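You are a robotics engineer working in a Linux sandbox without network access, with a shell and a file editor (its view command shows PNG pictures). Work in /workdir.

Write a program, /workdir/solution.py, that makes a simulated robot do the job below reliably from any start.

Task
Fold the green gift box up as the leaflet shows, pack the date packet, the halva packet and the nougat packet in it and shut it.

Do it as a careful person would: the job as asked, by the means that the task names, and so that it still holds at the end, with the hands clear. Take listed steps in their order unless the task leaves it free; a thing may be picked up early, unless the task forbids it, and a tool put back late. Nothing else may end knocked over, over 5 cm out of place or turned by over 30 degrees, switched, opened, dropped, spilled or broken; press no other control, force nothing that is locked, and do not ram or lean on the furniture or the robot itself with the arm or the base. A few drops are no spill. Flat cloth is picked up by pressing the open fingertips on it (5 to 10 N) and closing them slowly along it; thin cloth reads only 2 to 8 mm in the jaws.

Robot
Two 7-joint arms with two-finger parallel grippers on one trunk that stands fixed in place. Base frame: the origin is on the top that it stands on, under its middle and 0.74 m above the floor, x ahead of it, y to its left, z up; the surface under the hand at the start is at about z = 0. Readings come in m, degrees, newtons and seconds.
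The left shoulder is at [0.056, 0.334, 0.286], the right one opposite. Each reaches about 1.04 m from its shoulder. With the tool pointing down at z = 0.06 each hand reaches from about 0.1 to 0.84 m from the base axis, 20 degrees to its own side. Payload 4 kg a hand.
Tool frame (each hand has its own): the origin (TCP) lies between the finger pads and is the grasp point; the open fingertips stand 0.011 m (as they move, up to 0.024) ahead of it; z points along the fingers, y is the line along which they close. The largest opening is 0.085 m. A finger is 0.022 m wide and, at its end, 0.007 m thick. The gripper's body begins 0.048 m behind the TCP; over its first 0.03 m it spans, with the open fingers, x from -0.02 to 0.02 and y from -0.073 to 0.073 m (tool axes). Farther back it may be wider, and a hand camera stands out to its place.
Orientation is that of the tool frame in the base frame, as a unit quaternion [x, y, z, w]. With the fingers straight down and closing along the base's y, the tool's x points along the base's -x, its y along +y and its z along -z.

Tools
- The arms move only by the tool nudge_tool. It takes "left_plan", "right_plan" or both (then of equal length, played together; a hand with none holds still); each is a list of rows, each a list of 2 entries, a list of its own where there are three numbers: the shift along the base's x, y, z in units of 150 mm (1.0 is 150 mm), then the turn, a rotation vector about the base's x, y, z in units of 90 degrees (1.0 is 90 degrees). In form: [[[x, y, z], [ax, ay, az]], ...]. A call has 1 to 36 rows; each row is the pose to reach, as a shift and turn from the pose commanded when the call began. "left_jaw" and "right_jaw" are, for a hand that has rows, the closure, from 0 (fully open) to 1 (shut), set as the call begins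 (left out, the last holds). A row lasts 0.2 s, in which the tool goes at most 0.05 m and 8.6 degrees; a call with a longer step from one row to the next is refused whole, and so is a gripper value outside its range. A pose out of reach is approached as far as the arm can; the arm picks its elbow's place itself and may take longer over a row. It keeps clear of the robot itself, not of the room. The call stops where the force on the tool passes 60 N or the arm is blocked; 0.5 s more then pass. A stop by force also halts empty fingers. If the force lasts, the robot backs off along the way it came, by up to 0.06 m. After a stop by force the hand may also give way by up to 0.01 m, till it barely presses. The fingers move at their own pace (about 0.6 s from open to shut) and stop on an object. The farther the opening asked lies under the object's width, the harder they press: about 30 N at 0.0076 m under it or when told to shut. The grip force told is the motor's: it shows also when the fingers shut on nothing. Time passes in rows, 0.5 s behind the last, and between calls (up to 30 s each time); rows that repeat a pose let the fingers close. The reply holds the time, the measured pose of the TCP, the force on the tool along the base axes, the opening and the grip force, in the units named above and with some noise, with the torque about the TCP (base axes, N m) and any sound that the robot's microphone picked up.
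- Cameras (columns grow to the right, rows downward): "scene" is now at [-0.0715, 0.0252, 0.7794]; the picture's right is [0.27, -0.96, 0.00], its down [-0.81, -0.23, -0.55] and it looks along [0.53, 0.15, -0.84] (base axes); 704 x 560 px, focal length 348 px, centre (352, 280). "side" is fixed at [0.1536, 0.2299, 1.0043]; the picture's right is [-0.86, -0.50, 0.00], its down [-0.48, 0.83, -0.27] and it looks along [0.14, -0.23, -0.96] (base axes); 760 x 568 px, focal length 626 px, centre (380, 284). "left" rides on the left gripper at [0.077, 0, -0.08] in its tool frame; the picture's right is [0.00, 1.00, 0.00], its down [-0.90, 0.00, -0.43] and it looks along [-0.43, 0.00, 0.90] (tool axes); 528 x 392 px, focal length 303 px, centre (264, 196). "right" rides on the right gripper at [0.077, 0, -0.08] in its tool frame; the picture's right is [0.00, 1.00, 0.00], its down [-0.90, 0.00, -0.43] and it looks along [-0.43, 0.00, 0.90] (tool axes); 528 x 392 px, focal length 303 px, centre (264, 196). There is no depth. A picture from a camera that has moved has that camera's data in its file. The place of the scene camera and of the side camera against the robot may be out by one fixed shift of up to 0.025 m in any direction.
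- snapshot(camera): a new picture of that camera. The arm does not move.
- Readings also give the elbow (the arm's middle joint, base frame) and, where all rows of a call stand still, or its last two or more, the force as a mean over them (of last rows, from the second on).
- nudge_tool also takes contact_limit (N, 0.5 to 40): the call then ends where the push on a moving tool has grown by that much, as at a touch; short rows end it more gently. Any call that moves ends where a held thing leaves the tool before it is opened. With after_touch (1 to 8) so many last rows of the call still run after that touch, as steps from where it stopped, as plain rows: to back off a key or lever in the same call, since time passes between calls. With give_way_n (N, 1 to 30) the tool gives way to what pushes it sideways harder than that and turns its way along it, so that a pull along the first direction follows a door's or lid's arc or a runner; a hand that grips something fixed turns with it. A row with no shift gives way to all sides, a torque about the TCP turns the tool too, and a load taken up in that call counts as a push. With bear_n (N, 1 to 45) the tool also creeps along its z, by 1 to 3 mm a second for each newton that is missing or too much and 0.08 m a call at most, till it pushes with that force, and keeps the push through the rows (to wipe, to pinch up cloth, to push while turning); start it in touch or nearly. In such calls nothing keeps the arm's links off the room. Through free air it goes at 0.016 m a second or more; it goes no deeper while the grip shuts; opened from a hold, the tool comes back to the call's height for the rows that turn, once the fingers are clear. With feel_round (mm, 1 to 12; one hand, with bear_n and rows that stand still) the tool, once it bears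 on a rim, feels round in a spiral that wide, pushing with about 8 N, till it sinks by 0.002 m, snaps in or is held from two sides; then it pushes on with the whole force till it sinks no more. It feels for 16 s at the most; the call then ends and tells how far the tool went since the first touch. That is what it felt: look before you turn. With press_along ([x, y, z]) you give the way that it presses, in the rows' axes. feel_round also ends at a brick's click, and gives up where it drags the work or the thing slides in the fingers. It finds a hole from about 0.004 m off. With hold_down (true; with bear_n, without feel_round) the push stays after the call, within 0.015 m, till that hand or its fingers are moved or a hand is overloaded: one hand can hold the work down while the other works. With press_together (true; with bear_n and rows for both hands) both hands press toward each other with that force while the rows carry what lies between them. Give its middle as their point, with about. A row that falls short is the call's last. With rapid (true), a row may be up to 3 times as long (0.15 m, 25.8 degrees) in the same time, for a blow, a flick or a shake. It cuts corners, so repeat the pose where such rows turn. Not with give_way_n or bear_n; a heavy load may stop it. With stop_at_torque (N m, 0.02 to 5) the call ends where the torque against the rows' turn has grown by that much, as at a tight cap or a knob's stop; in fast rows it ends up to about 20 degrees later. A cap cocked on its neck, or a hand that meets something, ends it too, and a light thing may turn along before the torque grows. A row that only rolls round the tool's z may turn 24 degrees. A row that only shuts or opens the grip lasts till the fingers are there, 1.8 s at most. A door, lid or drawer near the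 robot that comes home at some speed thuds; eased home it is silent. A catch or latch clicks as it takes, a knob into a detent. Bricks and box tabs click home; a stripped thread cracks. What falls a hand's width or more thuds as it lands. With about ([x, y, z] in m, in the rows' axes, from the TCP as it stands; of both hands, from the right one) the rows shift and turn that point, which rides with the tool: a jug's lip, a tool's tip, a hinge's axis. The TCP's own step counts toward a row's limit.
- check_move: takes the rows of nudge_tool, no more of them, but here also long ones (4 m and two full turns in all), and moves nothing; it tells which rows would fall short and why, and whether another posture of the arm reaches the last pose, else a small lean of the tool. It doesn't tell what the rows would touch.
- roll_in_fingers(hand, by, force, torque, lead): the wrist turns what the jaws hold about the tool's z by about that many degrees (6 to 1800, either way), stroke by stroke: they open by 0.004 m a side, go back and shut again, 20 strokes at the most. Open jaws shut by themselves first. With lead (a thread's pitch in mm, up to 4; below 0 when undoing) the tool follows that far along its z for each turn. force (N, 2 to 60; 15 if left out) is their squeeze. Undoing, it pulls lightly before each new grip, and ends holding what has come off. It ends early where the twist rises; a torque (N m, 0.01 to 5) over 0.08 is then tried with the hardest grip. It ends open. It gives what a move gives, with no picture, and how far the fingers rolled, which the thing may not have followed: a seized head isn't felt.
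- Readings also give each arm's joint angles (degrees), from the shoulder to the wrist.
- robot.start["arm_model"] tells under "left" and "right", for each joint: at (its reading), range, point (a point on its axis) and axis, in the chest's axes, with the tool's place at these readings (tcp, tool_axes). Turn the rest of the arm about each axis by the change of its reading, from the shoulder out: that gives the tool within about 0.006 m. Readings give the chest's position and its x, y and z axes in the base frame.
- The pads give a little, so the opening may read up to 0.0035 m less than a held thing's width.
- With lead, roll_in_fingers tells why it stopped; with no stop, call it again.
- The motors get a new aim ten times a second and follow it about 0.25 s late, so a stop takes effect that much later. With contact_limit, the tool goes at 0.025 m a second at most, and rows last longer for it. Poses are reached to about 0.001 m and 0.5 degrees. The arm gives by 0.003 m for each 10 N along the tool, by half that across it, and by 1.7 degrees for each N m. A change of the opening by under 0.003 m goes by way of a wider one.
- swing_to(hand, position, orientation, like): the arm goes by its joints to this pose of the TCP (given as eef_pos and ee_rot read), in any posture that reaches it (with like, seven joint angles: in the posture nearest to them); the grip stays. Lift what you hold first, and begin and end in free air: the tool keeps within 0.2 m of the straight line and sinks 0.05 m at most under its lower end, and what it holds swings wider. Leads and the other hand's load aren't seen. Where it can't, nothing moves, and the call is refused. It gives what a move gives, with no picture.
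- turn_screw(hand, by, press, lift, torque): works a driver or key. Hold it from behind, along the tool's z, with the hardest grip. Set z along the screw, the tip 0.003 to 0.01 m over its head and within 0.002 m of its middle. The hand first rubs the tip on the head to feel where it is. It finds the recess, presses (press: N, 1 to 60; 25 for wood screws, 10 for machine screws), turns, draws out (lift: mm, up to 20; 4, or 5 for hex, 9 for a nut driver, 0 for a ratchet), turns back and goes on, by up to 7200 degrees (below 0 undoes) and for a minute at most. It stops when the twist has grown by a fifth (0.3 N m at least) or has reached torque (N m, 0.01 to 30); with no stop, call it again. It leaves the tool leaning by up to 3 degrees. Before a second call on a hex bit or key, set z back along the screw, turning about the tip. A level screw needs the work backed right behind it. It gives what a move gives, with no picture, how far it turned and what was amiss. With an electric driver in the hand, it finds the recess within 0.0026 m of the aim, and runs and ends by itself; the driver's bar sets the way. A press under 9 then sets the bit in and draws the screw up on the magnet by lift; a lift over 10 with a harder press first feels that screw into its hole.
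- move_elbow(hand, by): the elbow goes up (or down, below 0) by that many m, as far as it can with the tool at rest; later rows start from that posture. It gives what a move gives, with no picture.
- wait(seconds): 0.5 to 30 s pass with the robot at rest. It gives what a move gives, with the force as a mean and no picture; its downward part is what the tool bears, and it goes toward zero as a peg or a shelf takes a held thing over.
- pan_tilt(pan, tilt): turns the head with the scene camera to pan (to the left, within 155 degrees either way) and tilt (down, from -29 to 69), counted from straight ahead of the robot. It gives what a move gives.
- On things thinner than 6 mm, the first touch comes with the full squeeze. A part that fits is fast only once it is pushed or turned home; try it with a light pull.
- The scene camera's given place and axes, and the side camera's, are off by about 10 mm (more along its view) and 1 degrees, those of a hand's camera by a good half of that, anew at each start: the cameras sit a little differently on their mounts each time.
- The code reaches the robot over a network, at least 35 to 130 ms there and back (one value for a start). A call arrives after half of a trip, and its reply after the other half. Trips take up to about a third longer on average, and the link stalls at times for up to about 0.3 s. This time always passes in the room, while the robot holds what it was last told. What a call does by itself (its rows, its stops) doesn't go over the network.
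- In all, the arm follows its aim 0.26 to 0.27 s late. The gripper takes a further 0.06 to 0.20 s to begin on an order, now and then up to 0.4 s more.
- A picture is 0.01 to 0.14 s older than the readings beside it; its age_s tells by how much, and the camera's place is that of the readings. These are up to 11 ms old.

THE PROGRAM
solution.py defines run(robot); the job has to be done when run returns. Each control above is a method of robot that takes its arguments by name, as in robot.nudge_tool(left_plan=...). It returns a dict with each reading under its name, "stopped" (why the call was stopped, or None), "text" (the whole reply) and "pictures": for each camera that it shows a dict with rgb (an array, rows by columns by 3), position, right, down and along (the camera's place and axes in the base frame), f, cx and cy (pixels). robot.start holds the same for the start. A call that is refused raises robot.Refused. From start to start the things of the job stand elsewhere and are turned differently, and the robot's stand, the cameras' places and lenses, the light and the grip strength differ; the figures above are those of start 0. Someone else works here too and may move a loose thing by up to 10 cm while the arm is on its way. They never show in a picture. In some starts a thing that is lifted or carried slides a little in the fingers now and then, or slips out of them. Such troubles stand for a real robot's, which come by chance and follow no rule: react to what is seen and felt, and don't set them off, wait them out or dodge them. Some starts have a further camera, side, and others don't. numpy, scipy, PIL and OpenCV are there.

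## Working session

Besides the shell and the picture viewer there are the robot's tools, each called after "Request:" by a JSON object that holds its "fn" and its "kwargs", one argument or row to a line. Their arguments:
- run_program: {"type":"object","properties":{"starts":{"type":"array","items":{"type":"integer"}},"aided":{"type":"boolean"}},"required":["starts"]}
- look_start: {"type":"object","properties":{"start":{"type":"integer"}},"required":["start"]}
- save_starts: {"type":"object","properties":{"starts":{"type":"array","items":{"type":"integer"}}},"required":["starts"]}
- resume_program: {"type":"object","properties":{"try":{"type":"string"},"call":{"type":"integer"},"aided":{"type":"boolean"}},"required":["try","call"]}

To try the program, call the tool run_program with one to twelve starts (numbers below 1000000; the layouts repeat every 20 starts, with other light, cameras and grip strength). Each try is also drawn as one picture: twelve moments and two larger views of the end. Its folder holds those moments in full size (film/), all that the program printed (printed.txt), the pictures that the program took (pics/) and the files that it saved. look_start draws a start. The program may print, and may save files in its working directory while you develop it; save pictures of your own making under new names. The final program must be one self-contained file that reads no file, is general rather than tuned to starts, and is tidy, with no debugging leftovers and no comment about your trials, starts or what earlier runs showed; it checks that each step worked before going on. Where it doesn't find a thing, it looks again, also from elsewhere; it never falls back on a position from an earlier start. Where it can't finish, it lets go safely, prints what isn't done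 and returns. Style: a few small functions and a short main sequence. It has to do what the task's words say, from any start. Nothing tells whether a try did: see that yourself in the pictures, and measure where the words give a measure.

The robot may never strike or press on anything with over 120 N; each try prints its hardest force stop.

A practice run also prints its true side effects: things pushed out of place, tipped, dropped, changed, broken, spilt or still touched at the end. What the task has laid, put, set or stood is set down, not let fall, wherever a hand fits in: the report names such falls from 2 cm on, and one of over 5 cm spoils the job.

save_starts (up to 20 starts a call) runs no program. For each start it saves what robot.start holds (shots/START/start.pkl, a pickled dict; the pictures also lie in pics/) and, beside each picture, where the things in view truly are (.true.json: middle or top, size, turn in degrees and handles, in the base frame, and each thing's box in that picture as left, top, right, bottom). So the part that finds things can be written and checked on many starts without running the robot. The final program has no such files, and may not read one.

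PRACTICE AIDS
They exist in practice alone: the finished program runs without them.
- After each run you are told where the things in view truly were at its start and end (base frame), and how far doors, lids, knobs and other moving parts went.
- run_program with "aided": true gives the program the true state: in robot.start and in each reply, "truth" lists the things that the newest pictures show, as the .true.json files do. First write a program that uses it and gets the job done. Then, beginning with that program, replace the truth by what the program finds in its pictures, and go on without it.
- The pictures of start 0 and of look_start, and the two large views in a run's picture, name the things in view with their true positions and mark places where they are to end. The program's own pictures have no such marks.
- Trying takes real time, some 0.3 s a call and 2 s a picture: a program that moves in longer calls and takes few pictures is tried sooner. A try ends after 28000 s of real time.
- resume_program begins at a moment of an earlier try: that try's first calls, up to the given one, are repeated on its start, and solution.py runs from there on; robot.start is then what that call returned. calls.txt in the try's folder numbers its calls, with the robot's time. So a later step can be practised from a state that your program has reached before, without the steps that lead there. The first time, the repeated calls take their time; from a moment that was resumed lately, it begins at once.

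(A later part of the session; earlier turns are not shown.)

```bash
cd /workdir/src; cat e_arms.py f_plan.py
```

```text
# ---------------------------------------------------------------- moving

HOME = {'left': at((350, 520, 226), tool(135)), 'right': at((330, -250, 226), tool(-135))}
POSTURE = {'left': [-40, 10, -10, 110, 0, 60, 77], 'right': [10, 5, -10, 118, 0, 55, 28]}


def in_rows(start, goals, step):
    """Divides the hands' ways into rows that are short enough."""
    rows = []
    for goal in goals:
        lengths = np.linalg.norm([difference(a, b) for a, b in zip(start, goal)], axis=2)
        count = max(1, int(np.ceil(np.max(lengths / (step, min(8, step / 2))))))
        rows += [[between(a, b, k / count) for a, b in zip(start, goal)] for k in range(1, count + 1)]
        start = goal
    return rows


class Arms:
    """Moves the hands through poses in the base frame and keeps the last readings."""

    def __init__(self, robot):
        self.robot, self.reply, self.clicks = robot, robot.start, 0
        self.aims = {hand: self.pose(hand) for hand in SIGN}

    def pose(self, hand):
        pose = shift(*np.multiply(self.reply[f'{hand}_eef_pos'], 1000))
        pose[:3, :3] = Rotation.from_quat(self.reply[f'{hand}_ee_rot']).as_matrix()
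        return pose

    def opening(self, hand):
        return 1000 * self.reply[f'{hand}_opening']

    def plan(self, hand, poses):
        return [np.divide(difference(self.aims[hand], pose), [[150], [90]]).tolist() for pose in poses]

    def can_go(self, hand, poses):
        return 'every row is in reach' in self.robot.check_move(**{f'{hand}_plan': self.plan(hand, poses)})['text']

    def go(self, paths, step=45, opening=None, **options):
        """Returns True if the way ended early at the touch that contact_limit asks for."""
        if opening is not None:
            options.update({f'{hand}_jaw': float(np.clip(1 - opening / 85, 0, 1)) for hand in paths})
        rows = list(zip(*paths.values()))
        while rows:
            rows = in_rows([self.aims[hand] for hand in paths], rows, step)
            done = min(len(rows), 22)
            plans = {f'{hand}_plan': self.plan(hand, poses) for hand, poses in zip(paths, zip(*rows[:done]))}
            self.reply = self.robot.nudge_tool(**plans, **options)
            self.clicks += ' '.join(re.findall('heard:.*', self.reply['text'])).count('click')
            stop = self.reply['stopped']
            self.aims.update({hand: self.pose(hand) if stop or 'bear_n' in options else pose for hand, pose in zip(paths, rows[done - 1])})
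            if stop and 'held thing left' in stop:
                done = int(re.search(r'row (\d+)', stop).group(1)) - 1
            elif stop and 'contact_limit' in options:
                return True
            elif stop or re.search('out of reach|would meet', self.reply['text']):
                self.aims.update({hand: self.pose(hand) for hand in paths})
                raise Trouble(stop or 'a hand cannot get where it should')
            rows = rows[done:]
        return False

    def perform(self, moves, box=np.eye(4)):
        for move in moves:
            path = [box @ pose for pose in move.path]
            self.go({move.hand: path}, move.step, move.opening)
            if move.push:
                self.go({move.hand: path[-1:] * 6}, bear_n=move.push, hold_down=True, press_along=[0, 0, -1])
            if move.wait:
                self.reply = self.robot.wait(seconds=move.wait)

    def go_home(self, turning=True):
        """Lifts the hands, takes them out of the picture and gives the arms their usual posture."""
        ends = {hand: HOME[hand] if turning else shift(*difference(aim, HOME[hand])[0]) @ aim for hand, aim in self.aims.items()}
        self.go({hand: [over(self.aims[hand])] for hand in SIGN})
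        with suppress(Trouble):
            self.go({hand: [ends[hand]] for hand in SIGN})
        for hand, pose in HOME.items():
            self.reply = self.robot.swing_to(hand=hand, position=(pose[:3, 3] / 1000).tolist(), like=POSTURE[hand],
                                             orientation=Rotation.from_matrix(pose[:3, :3]).as_quat().tolist())
        self.aims = {hand: self.pose(hand) for hand in SIGN}

    def let_go(self, hands):
        """Opens the hands while it lifts them, one after the other."""
        for hand in hands:
            self.aims[hand] = pose = self.pose(hand)
            with suppress(Trouble):
                self.go({hand: [pose] * 3 + [shift(z=20) @ pose]}, 20, self.opening(hand) + 15)
                self.go({hand: [self.aims[hand]] * 2 + [over(pose)]}, 20, self.opening(hand) + 30)


class Eyes:
    """Takes pictures, with each camera's mount corrected as far as it is known."""

    def __init__(self, robot):
        self.robot = robot
        self.mounts = {camera: np.zeros(6) for camera in ('scene', 'left', 'right')}

    def view(self, camera='scene'):
        return View(self.robot.snapshot(camera=camera)['pictures'][camera], camera, self.mounts[camera])


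def look_around(arms, eyes, hand, point):
    """Pictures of the table around a point, from three sides."""
    views = []
    for yaw in (225, 135, 45):
        arms.go({hand: [at((*point[:2], HIGH), tool(SIGN[hand] * yaw))]}, opening=85)
        views.append(eyes.view(hand))
    arms.go_home()
    return views


def locate(view, box, folds):
    """The box's pose: near where it was or where its green is, whichever fits the outline better."""
    guesses = box, search_box(view, box, folds, range(-30, 31, 2))
    box, count = max((fit_box([view], [guess], folds) for guess in guesses), key=lambda fit: fit[1])
    if count < 25:
        raise Trouble('the outline of the box is not in sight')
    return box


def compare(view, box, folds, ignored):
    """How many pixels disagree with the box so folded, how many it covers, and where it then lies."""
    with suppress(Trouble):
        box = locate(view, box, folds)
    green, covered = greenness(view.rgb), silhouette(view, box, folds) > 0
    patches = ndimage.label(green > 0)[0]
    card = (green > 0) & np.isin(patches, patches[covered])
    with_print = ndimage.binary_fill_holes(ndimage.binary_closing(card, iterations=3))
    return ndimage.binary_opening(np.where(covered, (green < 0) & ~with_print, card) & ~ignored).sum(), covered.sum(), box


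def apart(first, second):
    """How far two poses are apart, with a degree counted as a millimetre."""
    return np.linalg.norm(difference(first, second))


def calibrate(arms, eyes):
    """Finds the flat blank, and corrects all cameras by looking at it from several sides."""
    for _ in range(3):
        views = [eyes.view()]
        guess = search_box(views[0], np.eye(4), {}, range(-180, 180, 3))
        for hand, sign in SIGN.items():
            views += look_around(arms, eyes, hand, apply(guess, (90, sign * 70, 0)))
        if apart(locate(views[0], guess, {}), locate(eyes.view(), guess, {})) < 2:
            return fit_box(views, [search_box(view, guess, {}, range(-6, 7, 2)) for view in views], {}, eyes.mounts)[0]
    raise Trouble('the blank does not lie still')


# ---------------------------------------------------------------- choosing places

SHOULDER = {hand: np.array([58, 334 * sign, 286]) for hand, sign in SIGN.items()}
UPPER_ARM, FOREARM, WRIST = 420.8, 314.3, 309


def unit(vectors):
    return vectors / np.linalg.norm(vectors, axis=-1, keepdims=True)


def shortfall(margin, wanted):
    return 4 * np.maximum(0, 1 - margin / wanted) ** 2


def elbow_and_wrist(hand, poses, swivel):
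    """Where they are, from the shoulder, when the elbow is swung outward by that angle."""
    wrist = (poses[..., :3, 3] - WRIST * poses[..., :3, 2] - SHOULDER[hand]).astype(np.float32)
    stretch, ahead = np.linalg.norm(wrist, axis=-1, keepdims=True), unit(wrist)
    leftward = unit(np.cross([0, 0, 1], ahead))
    sideways = cos(swivel) * np.cross(ahead, leftward) + sin(swivel) * SIGN[hand] * leftward
    bend = np.clip((stretch ** 2 + UPPER_ARM ** 2 - FOREARM ** 2) / (2 * stretch * UPPER_ARM), -1, 1)
    return UPPER_ARM * (bend * ahead + np.sqrt(1 - bend ** 2) * sideways), wrist


def reach_margin(hand, paths):
    """How far the elbow and wrist joints stay from their ends along each path, in about degrees."""
    margins = []
    for swivel in (-25, 10, 50):
        elbow, wrist = elbow_and_wrist(hand, paths, swivel)
        x, y, z = np.einsum('pki,pkij->jpk', unit(wrist - elbow), paths[..., :3, :3])
        pitch, roll = np.degrees([np.arccos(np.clip(z, -1, 1)), np.unwrap(np.arctan2(y, x))])
        margins.append(np.minimum(117 - pitch, 175 - abs(roll)))
    stretch = np.linalg.norm(wrist, axis=-1)
    return np.min([np.max(margins, axis=0), (stretch - 240) / 2.5, (715 - stretch) / 5], axis=(0, 2))


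def arm_margin(hand, paths):
    """How far a wrist stays from the other upper arm along the two hands' paths, beyond what they need."""
    other = OTHER[hand]
    wrist = elbow_and_wrist(hand, paths[hand], 0)[1] + SHOULDER[hand] - SHOULDER[other]
    elbow = elbow_and_wrist(other, paths[other], -10)[0]
    nearest = elbow * np.clip((wrist * elbow).sum(axis=-1, keepdims=True) / UPPER_ARM ** 2, 0, 1)
    return np.linalg.norm(wrist - nearest, axis=-1).min(axis=1) - 85


def home_margin(hand, paths):
    """How far a hand stays from the other one's home along each path, beyond what they need."""
    return np.linalg.norm(paths[..., :2, 3] - HOME[OTHER[hand]][:2, 3], axis=-1).min(axis=1) - 170


def both_paths(moves, poses):
    """Both hands' poses at the same moments, from home and back, if the moves are made in each of the frames."""
    home = {hand: np.broadcast_to(pose, poses.shape) for hand, pose in HOME.items()}
    moments = [home]
    for move in moves:
        moments += [{**moments[-1], move.hand: poses @ pose} for pose in move.path]
    return {hand: np.stack([moment[hand] for moment in moments + [home]], axis=1) for hand in SIGN}


def strain(moves, poses):
    """How near the moves bring the arms to their limits and to each other."""
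    paths = both_paths(moves, poses)
    return sum(shortfall(reach_margin(hand, paths[hand]), 8) + shortfall(arm_margin(hand, paths), 25) +
               shortfall(home_margin(hand, paths[hand]), 40) for hand in SIGN)


def hand_points(opening):
    """Points on the fingertips, the knuckles, the body and the camera, in the tool frame."""
    parts = (rectangle(22, opening + 14, finger_length(opening)), rectangle(40, 122 + opening / 3.5, -63),
             rectangle(76, 76, -70), rectangle(30, 40, -50) + (80, 0, 0))
    return np.vstack([np.vstack([corners, along_outline(corners, 30)[0]]) for corners in parts])


def thinned(points):
    """The lowest of the points in each square centimetre."""
    points = points[np.argsort(points[:, 2])]
    return points[np.unique(points[:, :2] // 10, axis=0, return_index=True)[1]]


def swept(moves):
    points, last = [], {}
    for move in moves:
        start, opening = last.get(move.hand, (move.path[0], 0))
        last[move.hand] = move.path[-1], opening if move.opening is None else move.opening
        shape = hand_points(last[move.hand][1])
        points += [apply(pose, shape) for pose, in in_rows([start], zip(move.path), 25)]
    points = np.vstack(points)
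    return thinned(points[points[:, 2] < 200])


def box_points(folds):
    sides = [apply(pose, along_outline(np.array([(x, y, 0) for x, y in PANELS[name][3]]), 8)[0]) for name, pose in panel_poses(folds).items()]
    return thinned(np.vstack(sides))


def cells_under(points):
    """The cells of TABLE inside the points' convex outline."""
    mask = np.zeros(TABLE.shape[:2], np.uint8)
    corners = np.round((points[:, 1::-1] - TABLE[0, 0, ::-1]) / CELL).astype(np.int32)
    return cv2.fillConvexPoly(mask, cv2.convexHull(corners), 1) > 0


def cells_at(points):
    mask = np.zeros(TABLE.shape[:2], bool)
    mask[tuple(np.clip((points[:, :2] - TABLE[0, 0]) // CELL, 0, np.subtract(mask.shape, 1)).astype(int).T)] = True
    return mask


def distance_to(cells):
    """Each cell's distance from the marked ones; below zero inside them."""
    return CELL * (ndimage.distance_transform_edt(~cells) - ndimage.distance_transform_edt(cells)).astype(np.float32)


def room(distances, poses, points, height=25):
    """For each pose, how far the points stay from things that are that high at their rim and rise inward."""
    flat = np.einsum('pij,nj->pni', poses[:, :2, :2], points[:, :2]) + poses[:, None, :2, 3]
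    cells = ((flat - TABLE[0, 0]) / CELL)[..., ::-1].astype(np.float32)
    away = cv2.remap(distances, cells, None, cv2.INTER_LINEAR, borderMode=cv2.BORDER_REPLICATE)
    return (away + 0.6 * np.maximum(points[:, 2] - height, 0)).min(axis=1)


def shadow(points, view):
    """The cells of TABLE that a thing with these corners stands on or hides."""
    eye = view.pose[:3, 3]
    return cells_under(np.vstack([points, eye + (points - eye) * eye[2] / (eye[2] - points[:, 2:])]))


MAST = cells_under(rectangle(92, 46) + (20, 0, 0))
COLUMNS = [rectangle(120, 110, 340) + point * (1, 1, 0) for point in SHOULDER.values()]


def risk(moves, poses, low, tall):
    """How near the moves come to low things, tall things and the arms' limits, if made in each of the frames."""
    points = swept(moves)
    return shortfall(room(low, poses, points), 10) + shortfall(room(tall, poses, points, np.inf), 12) + strain(moves, poses)


def things_on_table(view, box, packets):
    """The cells of TABLE that hold something other than the flat blank and the packets."""
    ours = [shadow(corners, view) for corners in COLUMNS + [apply(packet.pose, rectangle(*packet.size)) for packet in packets]]
    free = bare_table(view, box) | (distance_to(np.any(ours, axis=0)) < 18)
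    return np.any([ndimage.binary_opening(~free, np.ones((4, 4))), *map(cells_under, COLUMNS)], axis=0)


def footprint(packet):
    return cells_under(apply(packet.pose, rectangle(*packet.size)))


def frames(places):
    poses = np.tile(np.eye(4), (len(places), 1, 1))
    poses[:, :3, :3] = Rotation.from_rotvec(np.radians(places) * (0, 0, 1)).as_matrix()
    poses[:, :2, 3] = places[:, :2]
    return poses


BOX_PLACES = list(itertools.product(range(240, 421, 15), range(20, 341, 20), range(-36, 37, 9)))
PACKET_PLACES = frames(np.array(list(itertools.product(range(90, 611, 20), range(-320, 561, 20), range(-180, 180, 30)))))


def choose_place(box, folds, stage, things, packets):
    """The pose to bring the box to for the stage's steps, and the points that box and hands pass on the way and there."""
    places = np.array([place_of(box), *BOX_PLACES])
    poses, halfway = frames(places), frames((places + places[0]) / 2)
    travel = np.linalg.norm((places - places[0]) * (1, 1, 3), axis=1)
    low, tall = distance_to(things), distance_to(MAST)
    routines = [step.hold + step.work for step in stage]
    outline, hands = box_points(folds), swept(sum(routines, []))
    moving = 1 + travel / 250 + risk(towing(folds)[0], poses, low, tall)
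    moving += shortfall(np.minimum(room(low, halfway, outline), room(low, poses, outline)), 8)
    cost = sum(risk(moves, poses, low, tall) for moves in routines) + (travel > 0) * moving
    for packet in packets:
        away = distance_to(footprint(packet))
        nearest = np.min([room(away, halfway, outline), room(away, poses, outline), room(away, poses, hands)], axis=0)
        cost += np.minimum(shortfall(nearest, 12), 1.2)
    best = cost.argmin()
    choose_place.cost = cost[best]
    return poses[best], np.vstack([apply(halfway[best], outline), apply(poses[best], outline), apply(poses[best], hands)])


def plan_stages(box, folds, stages, things, packets):
    """The box's pose for the first stage, the points passed in all of them, and the packets that lie in the way."""
    places, passed, blocking = [box], [], []
    for stage in stages:
        free = [packet for packet in packets if packet.name not in blocking]
        place, points = choose_place(places[-1], folds, stage, things, free)
        blocking += [packet.name for packet in free if room(distance_to(footprint(packet)), np.eye(4)[None], points)[0] < 5]
        places, passed = places + [place], passed + [points]
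        folds = {**folds, **{crease: angle for step in stage for crease, angle in step.folds.items()}}
    return places[1:], thinned(np.vstack(passed)), blocking


def grasp(hand, packet, lean=0, offset=0):
    """The way down around a packet, in its frame."""
    pose = at((offset, 0, max(packet.grip_height, 4 + 11 * abs(sin(lean)))), tool(0, lean), packet.size[1])
    return Move(hand, [over(pose), shift(z=120) @ pose, shift(z=35) @ pose, pose], packet.size[1] + 22)


def heading(hand, pose):
    """The pose's yaw, counted the way round that the wrist can turn from home."""
    return (place_of(pose)[2] - 135 * SIGN[hand] + 180) % 360 - 180 + 135 * SIGN[hand]


def route(hand, start, end, box, folds):
    """A carried packet's poses from above the start to above the end. It goes round the mast and the lid, and turns in the open."""
    def way_out(pose):
        x, y, _ = (np.linalg.inv(box) @ pose)[:3, 3]
        if x < 10 or 'back' not in folds:
            return [pose[:2, 3], np.maximum(pose[:2, 3], (180, -np.inf))]
        side = np.copysign(max(abs(y), 200), y)
        return list(apply(box, [(x, y, 0), (x, side, 0), (-20, side, 0)])[:, :2])

    first, last = way_out(start), way_out(end)[::-1]
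    points = first + [(first[-1] + last[0]) / 2] + last
    yaws = np.interp(range(len(points)), (1, len(points) - 2), (heading(hand, start), heading(hand, end)))
    return shift(z=90) @ frames(np.c_[points, yaws])


def grasp_choices(packet, low, tall, goal=None):
    """Grasps by rising risk, each with the packet turned end for end as the grasp has it. For a goal they are upright."""
    choices = []
    for hand, end, lean, offset in itertools.product(SIGN, (0, 180), (0, -18, 18, -36, 36), (0, -20, 20)):
        if goal is None or lean == offset == 0:
            move, pose = grasp(hand, packet, lean, offset), packet.pose @ spin(z=end)
            cost = risk([move], pose[None], low, tall)[0] + (abs(lean) + abs(offset)) / 60 - SIGN[hand] * (pose[1, 3] - 100) / 2000
            if goal is not None:
                cost += strain([move], goal[None])[0] + abs(heading(hand, pose) - heading(hand, goal)) / 900
            choices.append((cost, move, packet._replace(pose=pose)))
    return sorted(choices, key=lambda choice: choice[0])


def choose_spots(packet, move, table, passed, low, tall):
    """Where to set a packet down with that grasp, best first: on the table, clear of the passed points and easy to grasp again."""
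    outline = along_outline(rectangle(*packet.size[:2]), 10)[0]
    poses = PACKET_PLACES[room(distance_to(~table), PACKET_PLACES, outline) > 0]
    needed = distance_to(np.any([ndimage.binary_dilation(cells_at(passed[passed[:, 2] < height]), iterations=reach)
                                 for height, reach in ((30, 4), (45, 2))], axis=0))
    cost = shortfall(room(needed, poses, outline), 15) + shortfall(room(low, poses, outline), 15)
    cost += risk([move], poses, low, tall) + risk([grasp(move.hand, packet)], poses, low, tall)
    cost += np.linalg.norm(poses[:, :2, 3] - packet.pose[:2, 3], axis=1) / 500
    for _ in range(3):
        spot = poses[cost.argmin()]
        choose_spots.cost = cost.min()
        yield spot
        cost += 5 * (np.linalg.norm(poses[:, :2, 3] - spot[:2, 3], axis=1) < 70)
```

```bash
cd /workdir/src; cat g_job.py h_main.py z_dev.py x4.py lv.py
```

```text
# ---------------------------------------------------------------- the job

SLOTS = {'date': 1, 'halva': -1, 'nougat': 0}
LOOKOUTS = ((250, 300), (250, -50), (480, 300), (480, -50))


def folded(stages):
    return {crease: angle for stage in stages for step in stage for crease, angle in step.folds.items()}


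class Job:
    """What is known of the box, the loose packets and the table, and the work on them."""

    def __init__(self, robot):
        self.arms, self.eyes = Arms(robot), Eyes(robot)
        self.folds, self.shape, self.packets, self.set_aside = {}, {}, {packet.name: packet for packet in PACKETS}, {}
        self.box = self.centres = self.things = self.table = self.other_green = None

    def survey(self):
        self.arms.go_home(turning=False)
        self.box = calibrate(self.arms, self.eyes)
        view = self.eyes.view()
        self.centres = TABLE[::2, ::2][distance_to(bare_table(view, self.box))[::2, ::2] < 50]
        self.other_green = ndimage.binary_dilation(greenness(view.rgb) > 0, iterations=2)
        self.other_green &= ~ndimage.binary_dilation(silhouette(view, self.box, {}), iterations=5)
        self.find_packets(view)
        self.things = things_on_table(view, self.box, self.packets.values())
        outlines = [apply(packet.pose, rectangle(*packet.size)) for packet in self.packets.values()]
        self.table = cells_under(np.vstack([*outlines, apply(self.box, box_points({})), *COLUMNS]))

    def look(self):
        """With the hands at home, finds the box and the loose packets anew."""
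        view = self.eyes.view()
        self.box = locate(view, self.box, self.shape)
        self.find_packets(view)

    def find_packets(self, view):
        hidden = cv2.dilate(silhouette(view, self.box, self.shape), np.ones((9, 9)))
        for name, packet in self.packets.items():
            near = self.centres if packet.pose is None else around(packet.pose, 112, 8)
            score, seen = search_packet(view, packet, near)
            if score > 0.6:
                self.packets[name] = seen
            elif packet.pose is None:
                self.packets[name] = self.search(seen)
            elif not cv2.remap(hidden, view.project(packet.pose[None, None, :3, 3]).astype(np.float32), None, 0):
                score, seen = search_packet(view, packet, around(packet.pose, 8))
                self.packets[name] = seen if score > 0.3 else self.search(packet)

    def search(self, packet):
        """Looks for a packet with the hands' cameras."""
        finds = []
        for x, y in (np.clip(packet.pose[:2, 3], (250, -150), (480, 400)), *LOOKOUTS):
            views = look_around(self.arms, self.eyes, 'left' if y > 100 else 'right', (x, y))
            finds += [search_packet(view, packet, self.centres) for view in views]
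            score, seen = max(finds, key=lambda find: find[0])
            if score > 0.72:
                break
        if score < 0.55:
            raise Trouble(f'the {packet.name} packet is nowhere to be seen')
        return seen

    def obstacles(self, name, *boxes):
        """The distances from the low and from the tall things that a hand has to mind when it handles that packet."""
        low = [footprint(packet) for packet in self.packets.values() if packet.name != name]
        upright = [points[points[:, 2] > 30] for points in (apply(box, box_points(folds)) for box, folds in boxes)]
        tall = [cells_under(points) for points in upright if len(points)]
        return distance_to(np.any([self.things, *low], axis=0)), distance_to(np.any([MAST, *tall], axis=0))

    def prepare(self, stages):
        """Sets aside the packets that would be in the way or hard to grasp, and moves the box to suit the first stage."""
        tows = 0
        for _ in range(12):
            self.look()
            places, passed, blocking = plan_stages(self.box, self.folds, stages, self.things, list(self.packets.values()))
            finished = places[-1], folded(FOLDING)
            awkward = [name for name, packet in self.packets.items()
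                       if np.linalg.norm(packet.pose[:2, 3] - self.set_aside.get(name, np.inf)) > 15
                       and (name in blocking or grasp_choices(packet, *self.obstacles(name, finished), places[-1])[0][0] > 1)]
            try:
                if awkward:
                    self.move_packet(awkward[0], passed, finished)
                elif apart(places[0], self.box) > 1 and tows < 3:
                    tows += 1
                    self.move_box(places[0])
                else:
                    return
            except Trouble as trouble:
                self.recover(trouble, SIGN)
        raise Trouble('the box cannot be got ready')

    def recover(self, trouble, hands):
        print(f'{trouble}; trying again')
        self.arms.let_go(hands)
        self.arms.go_home()

    def move_box(self, goal):
        grip, release = towing(self.folds)
        self.arms.perform(grip, self.box)
        way = [between(self.box, goal, part) for part in np.linspace(0, 1, 7)]
        self.arms.go({move.hand: [box @ move.path[-1] for box in way] for move in grip}, 10)
        self.arms.perform(release, goal)
        self.arms.go_home()
        self.box = goal

    def carry(self, choices, goals_for):
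        """Carries a packet with the first grasp and goal whose whole way is in reach. Returns the hand and the goal."""
        for move, packet, goal in ((move, packet, goal) for _, move, packet in choices[:12] for goal in goals_for(move, packet)):
            hand, down = move.hand, move.path[-1]
            way = route(hand, packet.pose, goal, self.box, self.folds) @ down
            if self.arms.can_go(hand, [*packet.pose @ move.path, *way, goal @ down]):
                break
        else:
            raise Trouble(f'no hand gets at the {packet.name} packet')
        way[0], reached = shift(z=90) @ self.grip(move, packet), 0
        try:
            for reached, pose in enumerate(way):
                self.arms.go({hand: [pose]}, 25)
                self.check_grip(hand, packet)
            self.set_down(hand, packet, down[2, 3])
        except Trouble:
            if self.holds(hand, packet):
                with suppress(Trouble):
                    self.arms.go({hand: way[reached::-1]}, 25)
                self.set_down(hand, packet, down[2, 3])
            else:
                self.packets[packet.name] = packet._replace(pose=frame(*place_of(way[reached])))
            raise
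        return hand, goal

    def grip(self, move, packet):
        """Looks at a packet from close by and grips it. Returns the hand's pose."""
        hand, (_, hover, near, down) = move.hand, move.path
        self.arms.perform([move._replace(path=move.path[:2])], packet.pose)
        score, seen = search_packet(self.eyes.view(hand), packet, around(packet.pose, 24))
        pose = min((seen.pose @ spin(z=end) for end in (0, 180)), key=lambda pose: apart(pose, packet.pose))
        self.seen = score, packet.name, pose
        if score < 0.5 or apart(pose, packet.pose) > 20:
            self.arms.go_home()
            self.packets[packet.name] = self.search(packet)
            raise Trouble(f'the {packet.name} packet is not where it was')
        self.arms.go({hand: [pose @ hover, pose @ near]})
        self.arms.go({hand: [pose @ down]}, 10, contact_limit=6)
        if self.arms.pose(hand)[2, 3] > down[2, 3] + 5:
            raise Trouble(f'the fingers met something above the {packet.name} packet')
        self.arms.go({hand: [self.arms.aims[hand]] * 4}, opening=packet.size[1] - 9)
        self.check_grip(hand, packet)
        return pose @ down

    def holds(self, hand, packet):
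        return abs(self.arms.opening(hand) - packet.size[1]) < 6

    def check_grip(self, hand, packet):
        if not self.holds(hand, packet):
            raise Trouble(f'the {packet.name} packet is not in the fingers')

    def set_down(self, hand, packet, height):
        """Lowers the packet in the fingers until it stands, and only then lets go."""
        above = self.arms.aims[hand]
        self.arms.go({hand: [shift(z=height - 3 - above[2, 3]) @ above]}, 10, contact_limit=3)
        self.check_grip(hand, packet)
        if self.arms.pose(hand)[2, 3] > height + 18:
            raise Trouble(f'something is under the {packet.name} packet')
        self.arms.go({hand: [self.arms.aims[hand]] * 3}, opening=packet.size[1] + 5)
        self.arms.go({hand: [above]}, 15)

    def move_packet(self, name, passed, finished):
        now = self.box, self.folds
        _, spot = self.carry(grasp_choices(self.packets[name], *self.obstacles(name, now)),
                             lambda move, packet: choose_spots(packet, move, self.table, passed, *self.obstacles(name, now, finished)))
        self.packets[name], self.set_aside[name] = self.packets[name]._replace(pose=spot), spot[:2, 3]
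        self.arms.go_home()

    def pack(self, name):
        """Sets a packet on the box's floor and slides it to its side, where the open fingers would not fit."""
        side = SLOTS[name]
        for _ in range(5):
            self.prepare([PACKING])
            try:
                goal = self.box @ shift(4, 26 * side)
                choices = grasp_choices(self.packets[name], *self.obstacles(name, (self.box, self.folds)), goal)
                hand, _ = self.carry(choices, lambda *_: [goal])
                self.arms.perform(slide_packet(hand, side) if side else gather_packets(hand), self.box)
                self.arms.go_home()
            except Trouble as trouble:
                self.recover(trouble, SIGN)
            if self.in_slot(name):
                del self.packets[name]
                return
        raise Trouble(f'the {name} packet cannot be packed')

    def in_slot(self, name):
        view = self.eyes.view()
        self.box = locate(view, self.box, self.shape)
        top = apply(self.box, [(x, 55 * SLOTS[name] + y, 23) for x in range(-10, 31, 2) for y in range(-10, 11, 2)])
        self.share = [100 * np.mean(greenness(view.sample(view.project(top[None]))) > 0)]
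        return np.mean(greenness(view.sample(view.project(top[None]))) > 0) < 0.3

    def attempt(self, hold, work):
        try:
            self.arms.perform(hold, self.box)
            if apart(locate(self.eyes.view(), self.box, self.shape), self.box) > 9:
                raise Trouble('the box has moved')
            self.arms.perform(work, self.box)
            self.arms.go_home()
        except Trouble as trouble:
            self.recover(trouble, (work[0].hand, OTHER[work[0].hand]))

    def shows(self, view, changes, ignored):
        """Whether the picture agrees best with the first of these changes to the folds. Keeps the one that it does."""
        shapes = [{**self.folds, **change} for change in changes]
        fits = [compare(view, self.box, shape, ignored) for shape in shapes]
        best = np.argmin([wrong for wrong, _, _ in fits])
        self.shape, (wrong, area, self.box) = shapes[best], fits[best]
        self.share = [fit[0] for fit in fits] + [area]
        return best == 0 and wrong < 0.17 * area

    def fold(self, step, later):
        """Does a step of the leaflet, and again if the picture or the tabs' silence shows that it did not take."""
        clicks = self.arms.clicks + step.clicks
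        changes = [{crease: np.interp(part, (0, 1), (self.folds.get(crease, 0), angle)) for crease, angle in step.folds.items()}
                   for part in (1, 0.5, 0)]
        for tries_left in (2, 1, 0):
            self.prepare(later)
            self.attempt(step.hold, step.again if any(self.shape.get(crease) for crease in step.folds) else step.work)
            if self.shows(self.eyes.view(), changes, self.other_green) and (self.arms.clicks >= clicks or not tries_left):
                self.folds = self.shape
                return
        raise Trouble('the card does not stay folded')

    def shut(self):
        """Shuts the lid from wherever it stands, until a hand's camera sees from the side that it stays down."""
        hold, release = press_rim()
        for _ in range(4):
            elevation = self.shape['lid'] + 87
            if elevation < 100:
                self.prepare([SHUTTING])
                work = [*swing_lid(), *tuck_lid(120)]
            else:
                work = [*catch_lid(elevation), *tuck_lid(elevation)] if elevation < 155 else [*press_lid()]
            self.attempt(hold, work + release)
            self.arms.go({'right': [self.box @ at((70, -110, HIGH), tool(-237))]}, opening=85)
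            view = self.eyes.view('right')
            self.arms.go_home()
            if self.shows(view, LID_SHAPES, np.False_):
                return
        raise Trouble('the lid does not stay shut')


def run(robot):
    job, stages = Job(robot), FOLDING + (PACKING,)
    work = [('look at the table', job.survey)]
    for number, stage in enumerate(FOLDING):
        work += [(step.name, partial(job.fold, step, (stage[k:], *stages[number + 1:]))) for k, step in enumerate(stage)]
    work += [(f'pack the {name} packet', partial(job.pack, name)) for name in SLOTS] + [('shut the lid', job.shut)]
    work = resume(job, work)
    try:
        while work:
            work[0][1]()
            report(job, work.pop(0)[0])
        print('The box is folded, packed and shut.')
    except (Trouble, robot.Refused) as trouble:
        print(f'Stopped: {trouble}. Not done: {", ".join(name for name, _ in work)}.')
        job.arms.let_go(SIGN)


import pickle, time
np.set_printoptions(precision=0, suppress=True, linewidth=170)
TRUTH = {}
PREV = {}
LOG = []
class Spy:
    def __init__(s, robot):
        s._r = robot; s.start = robot.start; s.Refused = robot.Refused; s.n = 0; s.t = 0; s.note(robot.start); s.fmax = 0
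    def note(s, r):
        for t in r.get('truth') or []: TRUTH[t['name']] = t
        s.t = r.get('time', s.t); s.last = r
    def __getattr__(s, k):
        f = getattr(s._r, k)
        def g(**a):
            r = f(**a); s.n += 1
            if isinstance(r, dict):
                s.note(r)
                LOG.append('%d %s t=%s %s | %s' % (s.n, k, r.get('time'), {q: v for q, v in a.items() if 'plan' not in q}, r['text'].replace('\n', '; ')))
            return r
        return g
def truebox():
    t = TRUTH['green gift box']; return frame(t['centre'][0]*1000, t['centre'][1]*1000, t['yaw']+90)
def truepacket(name):
    t = TRUTH[name + ' packet']; return shift(z=t['centre'][2]*1000) @ frame(t['centre'][0]*1000, t['centre'][1]*1000, t['yaw'])
def angles():
    A = {''.join(w[0] for w in k[15:].split()): t['now'] for k, t in TRUTH.items() if 'now' in t and k.startswith('green')}
    d = {k: v for k, v in A.items() if abs(v-PREV.get(k, 0)) > 2.5}; PREV.update(d)
    return ' '.join('%s=%.0f' % kv for kv in sorted(d.items()))
def f1(a): return '(' + ' '.join('%.1f' % v for v in a) + ')'
def f0(a): return '(' + ' '.join('%.0f' % v for v in a) + ')'
def err(box): return f1(place_of(np.linalg.inv(box) @ truebox())) if 'green gift box' in TRUTH else ''
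def keep(name, thing): pickle.dump(thing, open(name+'.pkl', 'wb'))
def note(*a):
    LOG.append('#### ' + ' '.join(map(str, a))); open('log.txt', 'w').write('\n'.join(LOG))
def report(job, name):
    r = job.arms.robot; extra = ''
    if name.startswith('pack') and TRUTH:
        job.eyes.view(); extra = ' '.join(p.name[0] + f0(place_of(np.linalg.inv(truebox()) @ truepacket(p.name))) for p in PACKETS if p.name not in job.packets)
    line = '%d t%.0f %s: %s e%s %s %s c%d %s' % (r.n, r.t, name.replace('fold the ', ''), f0(place_of(job.box)), err(job.box), angles(), f0(getattr(job, 'share', [])), job.arms.clicks, extra)
    job.share = []
    note(line)
    if RESUME or name.startswith("shut") or name.endswith(("left side", "flap", "nougat packet")): print(line)
    keep('state_%03d' % r.n, {k: v for k, v in job.__dict__.items() if k in ('box', 'folds', 'shape', 'centres', 'things', 'table', 'other_green', 'set_aside')} | dict(mounts=job.eyes.mounts, packets={k: p.pose for k, p in job.packets.items()}))
def traced(name):
    f = getattr(Job, name)
    def g(job, *a):
        n = job.arms.robot.n; r = f(job, *a)
        if name == 'move_box': job.look(); line = 'tow %s off %s' % (f0(place_of(a[0])), f0(place_of(np.linalg.inv(a[0]) @ job.box)))
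        if name == 'move_packet': line = 'aside %s %s %.1f' % (a[0], f0(place_of(job.packets[a[0]].pose)), choose_spots.cost)
        if name == 'search': line = 'search %s %s' % (a[0].name, f0(place_of(r.pose)))
        if name == 'grip': line = 'grip %s %s %.2f %s' % (a[1].name, a[0].hand, job.seen[0], f1((place_of(np.linalg.inv(job.seen[2]) @ truepacket(a[1].name)) + 90) % 180 - 90) if TRUTH else '')
        if name == 'recover': line = 'recovered'
        if name not in ('move_box', 'recover'): print('  %d %s' % (n, line))
        note(line); return r
    setattr(Job, name, g)
for _n in ('move_box', 'move_packet', 'search', 'grip', 'recover'): traced(_n)
_run = run
def run(robot):
    try: _run(Spy(robot))
    finally: note('end')

RESUME = RESUMES = LAST = None
def resume(job, work):
    global RESUME
    if RESUMES: RESUME = RESUMES[min(RESUMES, key=lambda t: abs(t - job.arms.robot.start['time']))]
    if not RESUME: return work[:[n for n, _ in work].index(LAST) + 1] if LAST else work
    import zlib, base64
    S = pickle.loads(zlib.decompress(base64.b64decode(RESUME[0]))); job.eyes.mounts = S.pop('mounts'); P = S.pop('packets')
    job.packets = {p.name: p._replace(pose=P[p.name]) for p in PACKETS if p.name in P}; job.__dict__.update({'shape': S['folds'], **S}); job.arms.robot.n = RESUME[2]
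    k = [n for n, _ in work].index(RESUME[1]); e = [n for n, _ in work].index(RESUME[3]) + 1 if RESUME[3] else None
    return work[k:e]
def slow(job, moves, cams=('scene',), first=0, last=99, every=1):
    """perform, with a picture and a line after each waypoint"""
    k = 0; A = job.arms
    for move in moves:
        for i, pose in enumerate(move.path):
            if k > last: return
            A.perform([move._replace(path=[pose], wait=move.wait * (i == len(move.path) - 1), push=move.push)], job.box); rep = A.reply; k += 1
            if k > first and k % every == 0:
                for c in cams: cv2.imwrite('s_%02d_%s.png' % (k, c), A.robot.snapshot(camera=c)['pictures'][c]['rgb'][..., ::-1])
                tip = apply(np.linalg.inv(job.box) @ A.pose(move.hand), (0, 0, finger_length(A.opening(move.hand))))
                print(k, 'c%d' % A.robot.n, 'tip', f0(tip), 'F', f0(rep[move.hand + '_ft_force']), 'e', err(job.box), angles())
SLOW = {}
_fold = Job.fold
def fold(job, step, later):
    if step.name not in SLOW: return _fold(job, step, later)
    job.prepare(later); report(job, 'ready'); job.arms.perform(step.hold, job.box)
    slow(job, step.work, *SLOW[step.name]); job.arms.go_home(); job.shows(step); job.folds = job.shape = {**job.folds, **step.folds}
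Job.fold = fold
LAST = 'raise the back wall'
def fold(job, step, later):
    if step.name != LAST: return _fold(job, step, later)
    job.prepare(later); report(job, 'ready'); job.arms.perform(step.hold, job.box)
    slow(job, step.work, ('scene', 'left'), 6, 26); job.arms.let_go(['left', 'right'])
Job.fold = fold
import sys,re,glob,numpy as np
d='/workdir/runs/'+sys.argv[1]; a,b=int(sys.argv[2]),int(sys.argv[3]); J=len(sys.argv)>4
last={}
for l in open(d+'/log.txt'):
    if l.startswith('####'):
        if last.get('in'): print(l.strip()[:120])
        continue
    n=int(l.split()[0]); last['in']=a<=n<=b
    if not last['in']: continue
    head,t=l.split(' | ',1); o='%d %s %s'%(n,head.split()[1][:5],head.split()[2][2:])
    m=re.search(r"_jaw': ([\d.]+)",head)
    if m: o+=' j%.0f'%(85*(1-float(m.group(1))))
    for h in('left','right'):
        g=lambda k:np.array(eval(re.search(h+'_'+k+r': ([^;]*)',t).group(1)))
        if h+'_eef_pos' in t:
            p=g('eef_pos')*1000; f=g('ft_force')
            if np.abs(p-last.get(h,0)).max()>1.5 or np.abs(f).max()>3 or m:
                o+=' %s(%.0f %.0f %.0f) o%.0f'%(h[0].upper(),*p,g('opening')*1000)+(' F(%.0f %.0f %.0f)'%tuple(f) if np.abs(f).max()>2.5 else '')+(' q%s'%g('joint angles').astype(int) if J else '')
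            last[h]=p
    extra=[x for x in t.strip().split('; ') if not re.match(r'(left|right)_|time|chest|head|taken|(left|right) joints allow',x)]
    print(o,' '.join(extra)[:170])
```

```bash
cd /workdir/src; ls ../runs | tail -8; cat ../runs/070_start93/printed.txt; grep -n "force" ../runs/070_start93/log.txt | grep -v "left_ft_force: .*right_gripper" | head -3 | cut -c1-200; grep -n -i "stopped\|####" ../runs/070_start93/log.txt | cut -c1-160 | tail -60
```

```text
066_start68
067_start79
068_start56
069_start73
070_start71
070_start75
070_start88
070_start93
  27 search nougat (91 61 15)
  39 grip date left 0.89 (2.0 -0.3 0.0)
  38 aside date (170 0 -60) 1.1
  58 grip nougat right 0.84 (1.0 -0.3 -1.0)
  57 aside nougat (90 80 -150) 0.0
stopped in row 9 (left hand): the force on the tool passed its limit at 60 N (the readings are from after the stop); the commanded pose is now the measured one; trying again
268 t689 left side: (406 205 -9) e(-1.3 -2.5 0.5) liw=91 low=90 lwt=88 (158 726 1253 9978) c4 
361 t895 flap: (314 121 -11) e(-1.2 -1.0 0.4) tf=53 (440 1058 1199 9434) c4 
  363 grip date right 0.67 (0.9 -0.5 0.0)
  388 grip halva right 0.84 (0.5 -0.1 0.0)
  414 grip nougat right 0.86 (-1.6 0.3 0.0)
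439 t1027 pack the nougat packet: (315 121 -12) e(-1.3 -1.4 0.5)  (0) c4 d(7 56 1) h(5 -54 -2) n(4 2 180)
463 t1075 shut the lid: (312 120 -11) e(1.2 0.4 -0.5) l=96 tf=82 (174 768 2258 7437 9736 11034 7780 15132 17720) c4 
The box is folded, packed and shut.
38:#### search nougat (91 61 15)
39:#### 37 t76 look at the table: (352 124 33) e(0.1 -0.3 -0.2)  () c0 
47:#### grip date left 0.89 (2.0 -0.3 0.0)
53:50 nudge_tool t=114.6 {'contact_limit': 3} | time: 114.6; left_eef_pos: [0.17, 0.0001, 0.0255]; left_ee_rot: [0.501, 0.866, 0.001, 0.0]; left_ft_force: [0.5,
60:#### aside date (170 0 -60) 1.1
68:#### grip nougat right 0.84 (1.0 -0.3 -1.0)
74:69 nudge_tool t=163.3 {'contact_limit': 3} | time: 163.3; left_eef_pos: [0.35, 0.5199, 0.2498]; left_ee_rot: [0.924, -0.383, 0.0, 0.0]; left_ft_force: [-1.1,
81:#### aside nougat (90 80 -150) 0.0
93:#### tow (315 220 27) off (-3 -10 2)
107:100 nudge_tool t=255.7 {} | time: 255.7; left_eef_pos: [0.3405, 0.2233, 0.0582]; left_ee_rot: [0.963, 0.251, -0.098, 0.026]; left_ft_force: [0.3, 0.8, -0.3]
114:#### 106 t267 raise the front wall: (320 211 29) e(-0.4 0.1 -0.3) fw=90 lfe=-25 rfe=-25 (128 1004 2440 12185) c0 
125:117 nudge_tool t=302.5 {} | time: 302.5; left_eef_pos: [0.4348, 0.2749, 0.2133]; left_ee_rot: [-0.324, 0.931, -0.031, -0.167]; left_ft_force: [1.2, 0.0, 0.1
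133:125 nudge_tool t=329.9 {} | time: 329.9; left_eef_pos: [0.3597, 0.2341, 0.0406]; left_ee_rot: [0.943, 0.244, -0.217, 0.059]; left_ft_force: [0.6, 1.5, 0.9];
142:#### 133 t344 raise the back wall: (320 212 29) e(0.0 0.1 -0.3) bw=85 l=-38 lbe=-29 rbe=-29 (139 830 2386 14445) c0 
153:#### tow (420 200 -9) off (-0 0 0)
175:#### 164 t432 left ears in: (420 201 -9) e(0.1 -0.2 -0.1) bw=82 fw=86 lbe=89 lfe=89 (236 382 453 13102) c0 
186:#### tow (405 220 -9) off (-0 0 0)
206:194 nudge_tool t=527.0 {} | time: 527.0; left_eef_pos: [0.415, 0.2805, 0.0623]; left_ee_rot: [0.78, 0.616, -0.104, 0.043]; left_ft_force: [-0.5, 0.4, 0.2]; 
213:#### 200 t536 right ears in: (405 221 -9) e(0.2 -0.0 -0.4) bw=86 fw=91 rbe=89 rfe=88 (119 252 501 12669) c0 
228:215 nudge_tool t=575.2 {'right_jaw': 0.8235294117647058} | time: 575.2; left_eef_pos: [0.4168, 0.2793, 0.0281]; left_ee_rot: [0.78, 0.615, -0.104, 0.04]; le
230:217 nudge_tool t=578.6 {'right_jaw': 0.9} | time: 578.6; left_eef_pos: [0.4169, 0.2792, 0.0281]; left_ee_rot: [0.78, 0.615, -0.104, 0.04]; left_ft_force: [-
238:225 nudge_tool t=593.9 {} | time: 593.9; left_eef_pos: [0.4163, 0.2804, 0.0616]; left_ee_rot: [0.779, 0.617, -0.103, 0.042]; left_ft_force: [1.9, 0.8, 1.8];
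245:#### 231 t602 right side: (406 223 -8) e(-1.2 -1.4 -0.6) riw=89 row=90 rwt=90 (130 834 2005 10821) c2 
256:#### tow (405 200 -9) off (0 2 1)
274:259 nudge_tool t=671.1 {'left_jaw': 0.9294117647058824} | time: 671.1; left_eef_pos: [0.4215, 0.2965, 0.0418]; left_ee_rot: [0.074, 0.997, -0.002, 0.005]; l
283:#### recovered
285:#### 268 t689 left side: (406 205 -9) e(-1.3 -2.5 0.5) liw=91 low=90 lwt=88 (158 726 1253 9978) c4 
296:#### tow (390 200 9) off (1 -5 -1)
324:#### 305 t774 left wing: (393 196 7) e(-1.3 0.9 0.9) llw=92 (126 496 604 9596) c4 
335:#### tow (315 120 -9) off (1 0 -1)
363:#### 342 t857 right wing: (315 120 -11) e(-1.1 -1.2 0.8) rlw=93 (380 842 1156 10275) c4 
383:#### 361 t895 flap: (314 121 -11) e(-1.2 -1.0 0.4) tf=53 (440 1058 1199 9434) c4 
391:#### grip date right 0.67 (0.9 -0.5 0.0)
397:374 nudge_tool t=917.6 {'contact_limit': 3} | time: 917.6; left_eef_pos: [0.3499, 0.5203, 0.2501]; left_ee_rot: [0.924, -0.382, 0.002, 0.001]; left_ft_force
410:#### 386 t935 pack the date packet: (314 121 -11) e(-1.2 -1.1 0.5)  (0) c4 d(7 54 1)
418:#### grip halva right 0.84 (0.5 -0.1 0.0)
425:400 nudge_tool t=962.2 {'contact_limit': 3} | time: 962.2; left_eef_pos: [0.3499, 0.5203, 0.2501]; left_ee_rot: [0.924, -0.382, 0.002, 0.001]; left_ft_force
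438:#### 412 t980 pack the halva packet: (314 121 -11) e(-1.2 -1.2 0.4)  (0) c4 d(7 54 1) h(6 -52 -2)
446:#### grip nougat right 0.86 (-1.6 0.3 0.0)
452:425 nudge_tool t=1003.9 {'contact_limit': 3} | time: 1003.9; left_eef_pos: [0.3499, 0.5203, 0.2501]; left_ee_rot: [0.924, -0.382, 0.002, 0.001]; left_ft_for
467:#### 439 t1027 pack the nougat packet: (315 121 -12) e(-1.3 -1.4 0.5)  (0) c4 d(7 56 1) h(5 -54 -2) n(4 2 180)
480:452 nudge_tool t=1057.0 {} | time: 1057.0; left_eef_pos: [0.3363, 0.2376, 0.0982]; left_ee_rot: [0.759, 0.622, -0.149, 0.124]; left_ft_force: [0.6, 0.3, 0.0
492:#### 463 t1075 shut the lid: (312 120 -11) e(1.2 0.4 -0.5) l=96 tf=82 (174 768 2258 7437 9736 11034 7780 15132 17720) c4 
493:#### end
```

```bash
cd /workdir/src; cat ../runs/070_start71/printed.txt; python3 lv.py 070_start71 400 446
```

```text
  29 grip halva right 0.75 (1.5 -1.0 0.0)
  28 aside halva (90 180 -150) 0.9
250 t627 left side: (330 61 -10) e(-0.7 -0.7 0.7) liw=86 low=90 lwt=93 (76 819 1641 11594) c4 
323 t790 flap: (332 66 -12) e(-1.4 -1.7 0.8) tf=53 (143 587 625 9450) c4 
  325 grip date left 0.86 (1.0 1.0 0.0)
  351 grip halva right 0.75 (0.7 0.2 0.0)
  377 grip nougat left 0.90 (0.4 -0.3 0.0)
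402 t922 pack the nougat packet: (332 66 -12) e(-0.7 -1.1 0.9)  (0) c4 d(6 61 180) h(3 -52 -1) n(5 1 -1)
445 t1016 shut the lid: (323 65 -15) e(0.3 0.0 -0.6) bw=91 l=91 tf=89 (67 601 1953 7093 9469 10944 8173 12794 17400) c4 
The box is folded, packed and shut.
400 swing 922.4 L(350 521 250) o4 R(330 -250 250) o4 
401 snaps None 
402 snaps None 
#### 402 t922 pack the nougat packet: (332 66 -12) e(-0.7 -1.1 0.9)  (0) c4 d(6 61 180) h(3 -52 -1) n(5 1 -1)
403 snaps None 
404 nudge 928.6 j50 L(356 183 102) o50 R(330 -250 250) o4 
405 nudge 929.4 L(354 174 78) o50 
406 nudge 931.1 L(355 173 77) o51 F(-1 1 11) 
407 snaps None 
408 nudge 934.3 j37 L(355 174 77) o51 F(-2 1 11) R(508 -7 180) o37 
409 nudge 937.8 L(355 173 77) o51 F(-1 0 11) R(324 32 155) o37 F(-2 -1 4) 
410 nudge 941.1 L(355 173 77) o51 F(1 0 11) R(288 40 98) o37 F(-2 -0 6) 
411 nudge 942.3 j56 L(355 173 77) o51 F(-1 2 13) R(283 41 96) o57 F(2 -3 5) 
412 nudge 944.7 j76 L(355 173 77) o51 F(-1 0 13) R(278 42 80) o85 F(10 -10 25) 
413 wait 948.2 L(355 174 77) o51 F(-0 1 13) R(278 42 79) o84 F(11 -9 23) 
414 nudge 950.8 L(354 174 76) o51 F(-2 1 11) R(271 42 246) o77 
415 nudge 951.7 L(355 178 86) o50 stopped in row 2 (left hand): the held thing left the tool the commanded pose is now the measured one
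416 nudge 953.3 L(356 185 245) o50 
417 nudge 954.1 
418 nudge 957.8 L(350 522 249) o50 R(330 -251 250) o77 
419 swing 958.6 L(350 520 250) o50 
420 swing 960.1 
421 nudge 963.7 j85 L(350 520 250) o50 R(377 -56 268) o85 
422 snaps None 
423 nudge 964.5 
424 nudge 968.1 R(329 -250 249) o85 
425 swing 969.0 
426 swing 970.3 
427 nudge 979.1 j50 L(356 182 102) o50 R(330 -250 250) o85 
428 nudge 979.9 L(353 172 79) o50 
429 nudge 981.6 L(354 172 77) o51 F(1 1 12) 
430 snaps None 
431 nudge 987.3 j76 L(354 172 77) o51 F(-0 1 11) R(286 -64 149) o76 
432 nudge 991.3 j76 L(354 172 77) o51 F(-0 0 12) R(258 48 68) o77 
433 wait 994.8 L(354 172 77) o51 F(0 1 12) 
434 nudge 997.5 L(354 172 77) o51 F(0 1 13) R(258 46 245) o76 
435 nudge 999.1 L(350 181 240) o50 
436 nudge 999.9 
437 nudge 1003.7 L(349 520 246) o50 R(329 -250 251) o76 
438 swing 1004.7 L(350 520 250) o50 
439 swing 1006.1 
440 nudge 1009.7 j85 L(350 520 250) o50 R(360 -58 269) o85 
441 snaps None 
442 nudge 1010.5 
443 nudge 1014.1 R(331 -250 250) o85 
444 swing 1014.9 
445 swing 1016.1 
#### 445 t1016 shut the lid: (323 65 -15) e(0.3 0.0 -0.6) bw=91 l=91 tf=89 (67 601 1953 7093 9469 10944 8173 12794 17400
#### end
```

```bash
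cd /workdir/src; python3 lv.py 070_start93 243 268; python3 lv.py 070_start93 205 226
```

```text
243 nudge 637.6 j30 L(350 520 250) o3 R(391 109 55) o30 
244 nudge 639.4 j2 L(350 520 250) o3 R(391 109 56) o10 
245 nudge 640.2 
246 snaps None 
247 nudge 644.2 j56 L(443 440 26) o56 R(392 109 55) o10 
248 nudge 648.6 L(439 429 20) o57 F(1 4 2) R(392 106 55) o10 F(-1 -5 5) 
249 nudge 651.4 L(425 335 122) o57 R(392 108 55) o10 F(0 -2 3) 
250 nudge 654.4 L(429 358 116) o56 
251 nudge 657.2 L(418 291 66) o57 R(392 109 55) o10 F(0 -0 4) 
252 nudge 658.4 j46 L(418 283 56) o47 R(392 109 55) o10 
253 nudge 659.6 j37 L(418 285 46) o37 R(392 109 55) o10 F(0 -0 3) 
254 nudge 660.6 j28 L(418 288 38) o28 R(392 109 55) o10 F(0 -1 3) 
255 nudge 662.3 j21 L(420 292 45) o16 F(1 5 -0) R(392 107 56) o10 F(-1 -4 6) 
256 nudge 663.7 j15 L(419 294 49) o15 F(1 2 -3) R(392 108 56) o10 F(-1 -4 3) 
257 nudge 666.1 j8 L(421 296 36) o9 F(-3 3 26) R(392 109 55) o10 F(1 -1 3) heard: click, click
258 nudge 668.4 j16 L(419 296 54) o15 R(392 110 55) o10 F(2 -1 3) 
259 nudge 671.1 j6 L(422 296 42) o10 R(391 109 55) o10 stops so far: 1, the hardest at 60 N stopped in row 9 (left hand): the force on the tool passed its limit at 60 N (the readings are from after the stop) the commanded pos
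260 nudge 672.8 j24 L(421 296 62) o24 R(391 109 55) o10 stops so far: 1, the hardest at 60 N
261 nudge 676.2 j54 L(421 296 246) o55 R(391 109 55) o10 stops so far: 1, the hardest at 60 N
262 nudge 678.0 j24 L(421 296 246) o55 R(391 108 76) o24 stops so far: 1, the hardest at 60 N
263 nudge 681.2 j54 L(421 296 246) o55 R(391 109 246) o54 stops so far: 1, the hardest at 60 N
264 nudge 682.0 stops so far: 1, the hardest at 60 N
265 nudge 686.4 L(349 520 250) o55 R(330 -250 250) o54 stops so far: 1, the hardest at 60 N
266 swing 688.4 stops so far: 1, the hardest at 60 N
267 swing 689.2 stops so far: 1, the hardest at 60 N
#### recovered
268 snaps None 
#### 268 t689 left side: (406 205 -9) e(-1.3 -2.5 0.5) liw=91 low=90 lwt=88 (158 726 1253 9978) c4
205 snaps None 
206 nudge 555.8 j56 L(417 279 28) o0 F(-2 -0 20) R(370 -18 28) o56 
207 nudge 560.3 L(417 280 28) o0 F(-1 0 19) R(370 -8 20) o56 F(-2 -7 3) 
208 nudge 563.1 L(417 280 28) o0 F(-2 1 22) R(385 88 122) o56 
209 nudge 566.1 L(417 280 28) o0 F(-1 0 19) R(381 65 117) o56 
210 nudge 568.7 L(417 280 28) o0 F(-2 -0 19) R(391 131 67) o56 
211 nudge 570.0 j46 L(417 280 28) o0 F(-1 0 19) R(392 141 57) o47 F(0 -0 3) 
212 nudge 571.2 j37 L(417 280 28) o0 F(-1 0 20) R(392 138 46) o37 
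213 nudge 572.2 j28 L(417 280 28) o0 F(-1 0 19) R(392 135 39) o26 F(-0 -0 3) 
214 nudge 573.7 j21 L(417 280 28) o0 F(-1 -1 18) R(392 134 42) o23 F(2 4 -3) 
215 nudge 575.2 j15 L(417 279 28) o0 F(-2 -0 18) R(391 130 51) o18 stopped in row 4 (right hand): the held thing left the tool the commanded pose is now the measured one
216 nudge 576.0 j15 L(417 279 28) o0 F(-2 0 19) R(392 130 50) o15 
217 nudge 578.6 j8 L(417 279 28) o0 F(-2 1 22) R(392 127 30) o9 F(1 2 -5) heard: click, click stopped in row 9 (right hand): the held thing left the tool the commanded pose is now the measured one
218 nudge 579.4 j8 L(417 279 28) o0 F(-0 1 21) R(392 127 30) o10 F(1 -1 3) 
219 nudge 581.6 j16 L(417 279 28) o0 F(-1 1 21) R(391 128 57) o16 
220 nudge 584.8 j6 L(417 279 28) o0 F(-1 -0 21) R(392 127 40) o10 F(-1 -7 23) 
221 nudge 588.8 j45 L(417 279 28) o0 F(-2 -0 22) R(391 128 111) o45 
222 nudge 589.8 j4 L(417 279 28) o0 F(-2 -0 19) R(391 135 91) o4 
223 nudge 591.4 L(417 279 28) o0 F(-0 -0 19) R(391 136 84) o4 F(-2 -0 10) 
224 nudge 592.9 L(417 279 28) o0 F(-0 0 19) R(392 135 246) o4 
225 nudge 593.9 L(416 280 62) o3 stopped in row 3 (left hand): the held thing left the tool the commanded pose is now the measured one
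226 nudge 595.5 L(414 281 245) o3 
```

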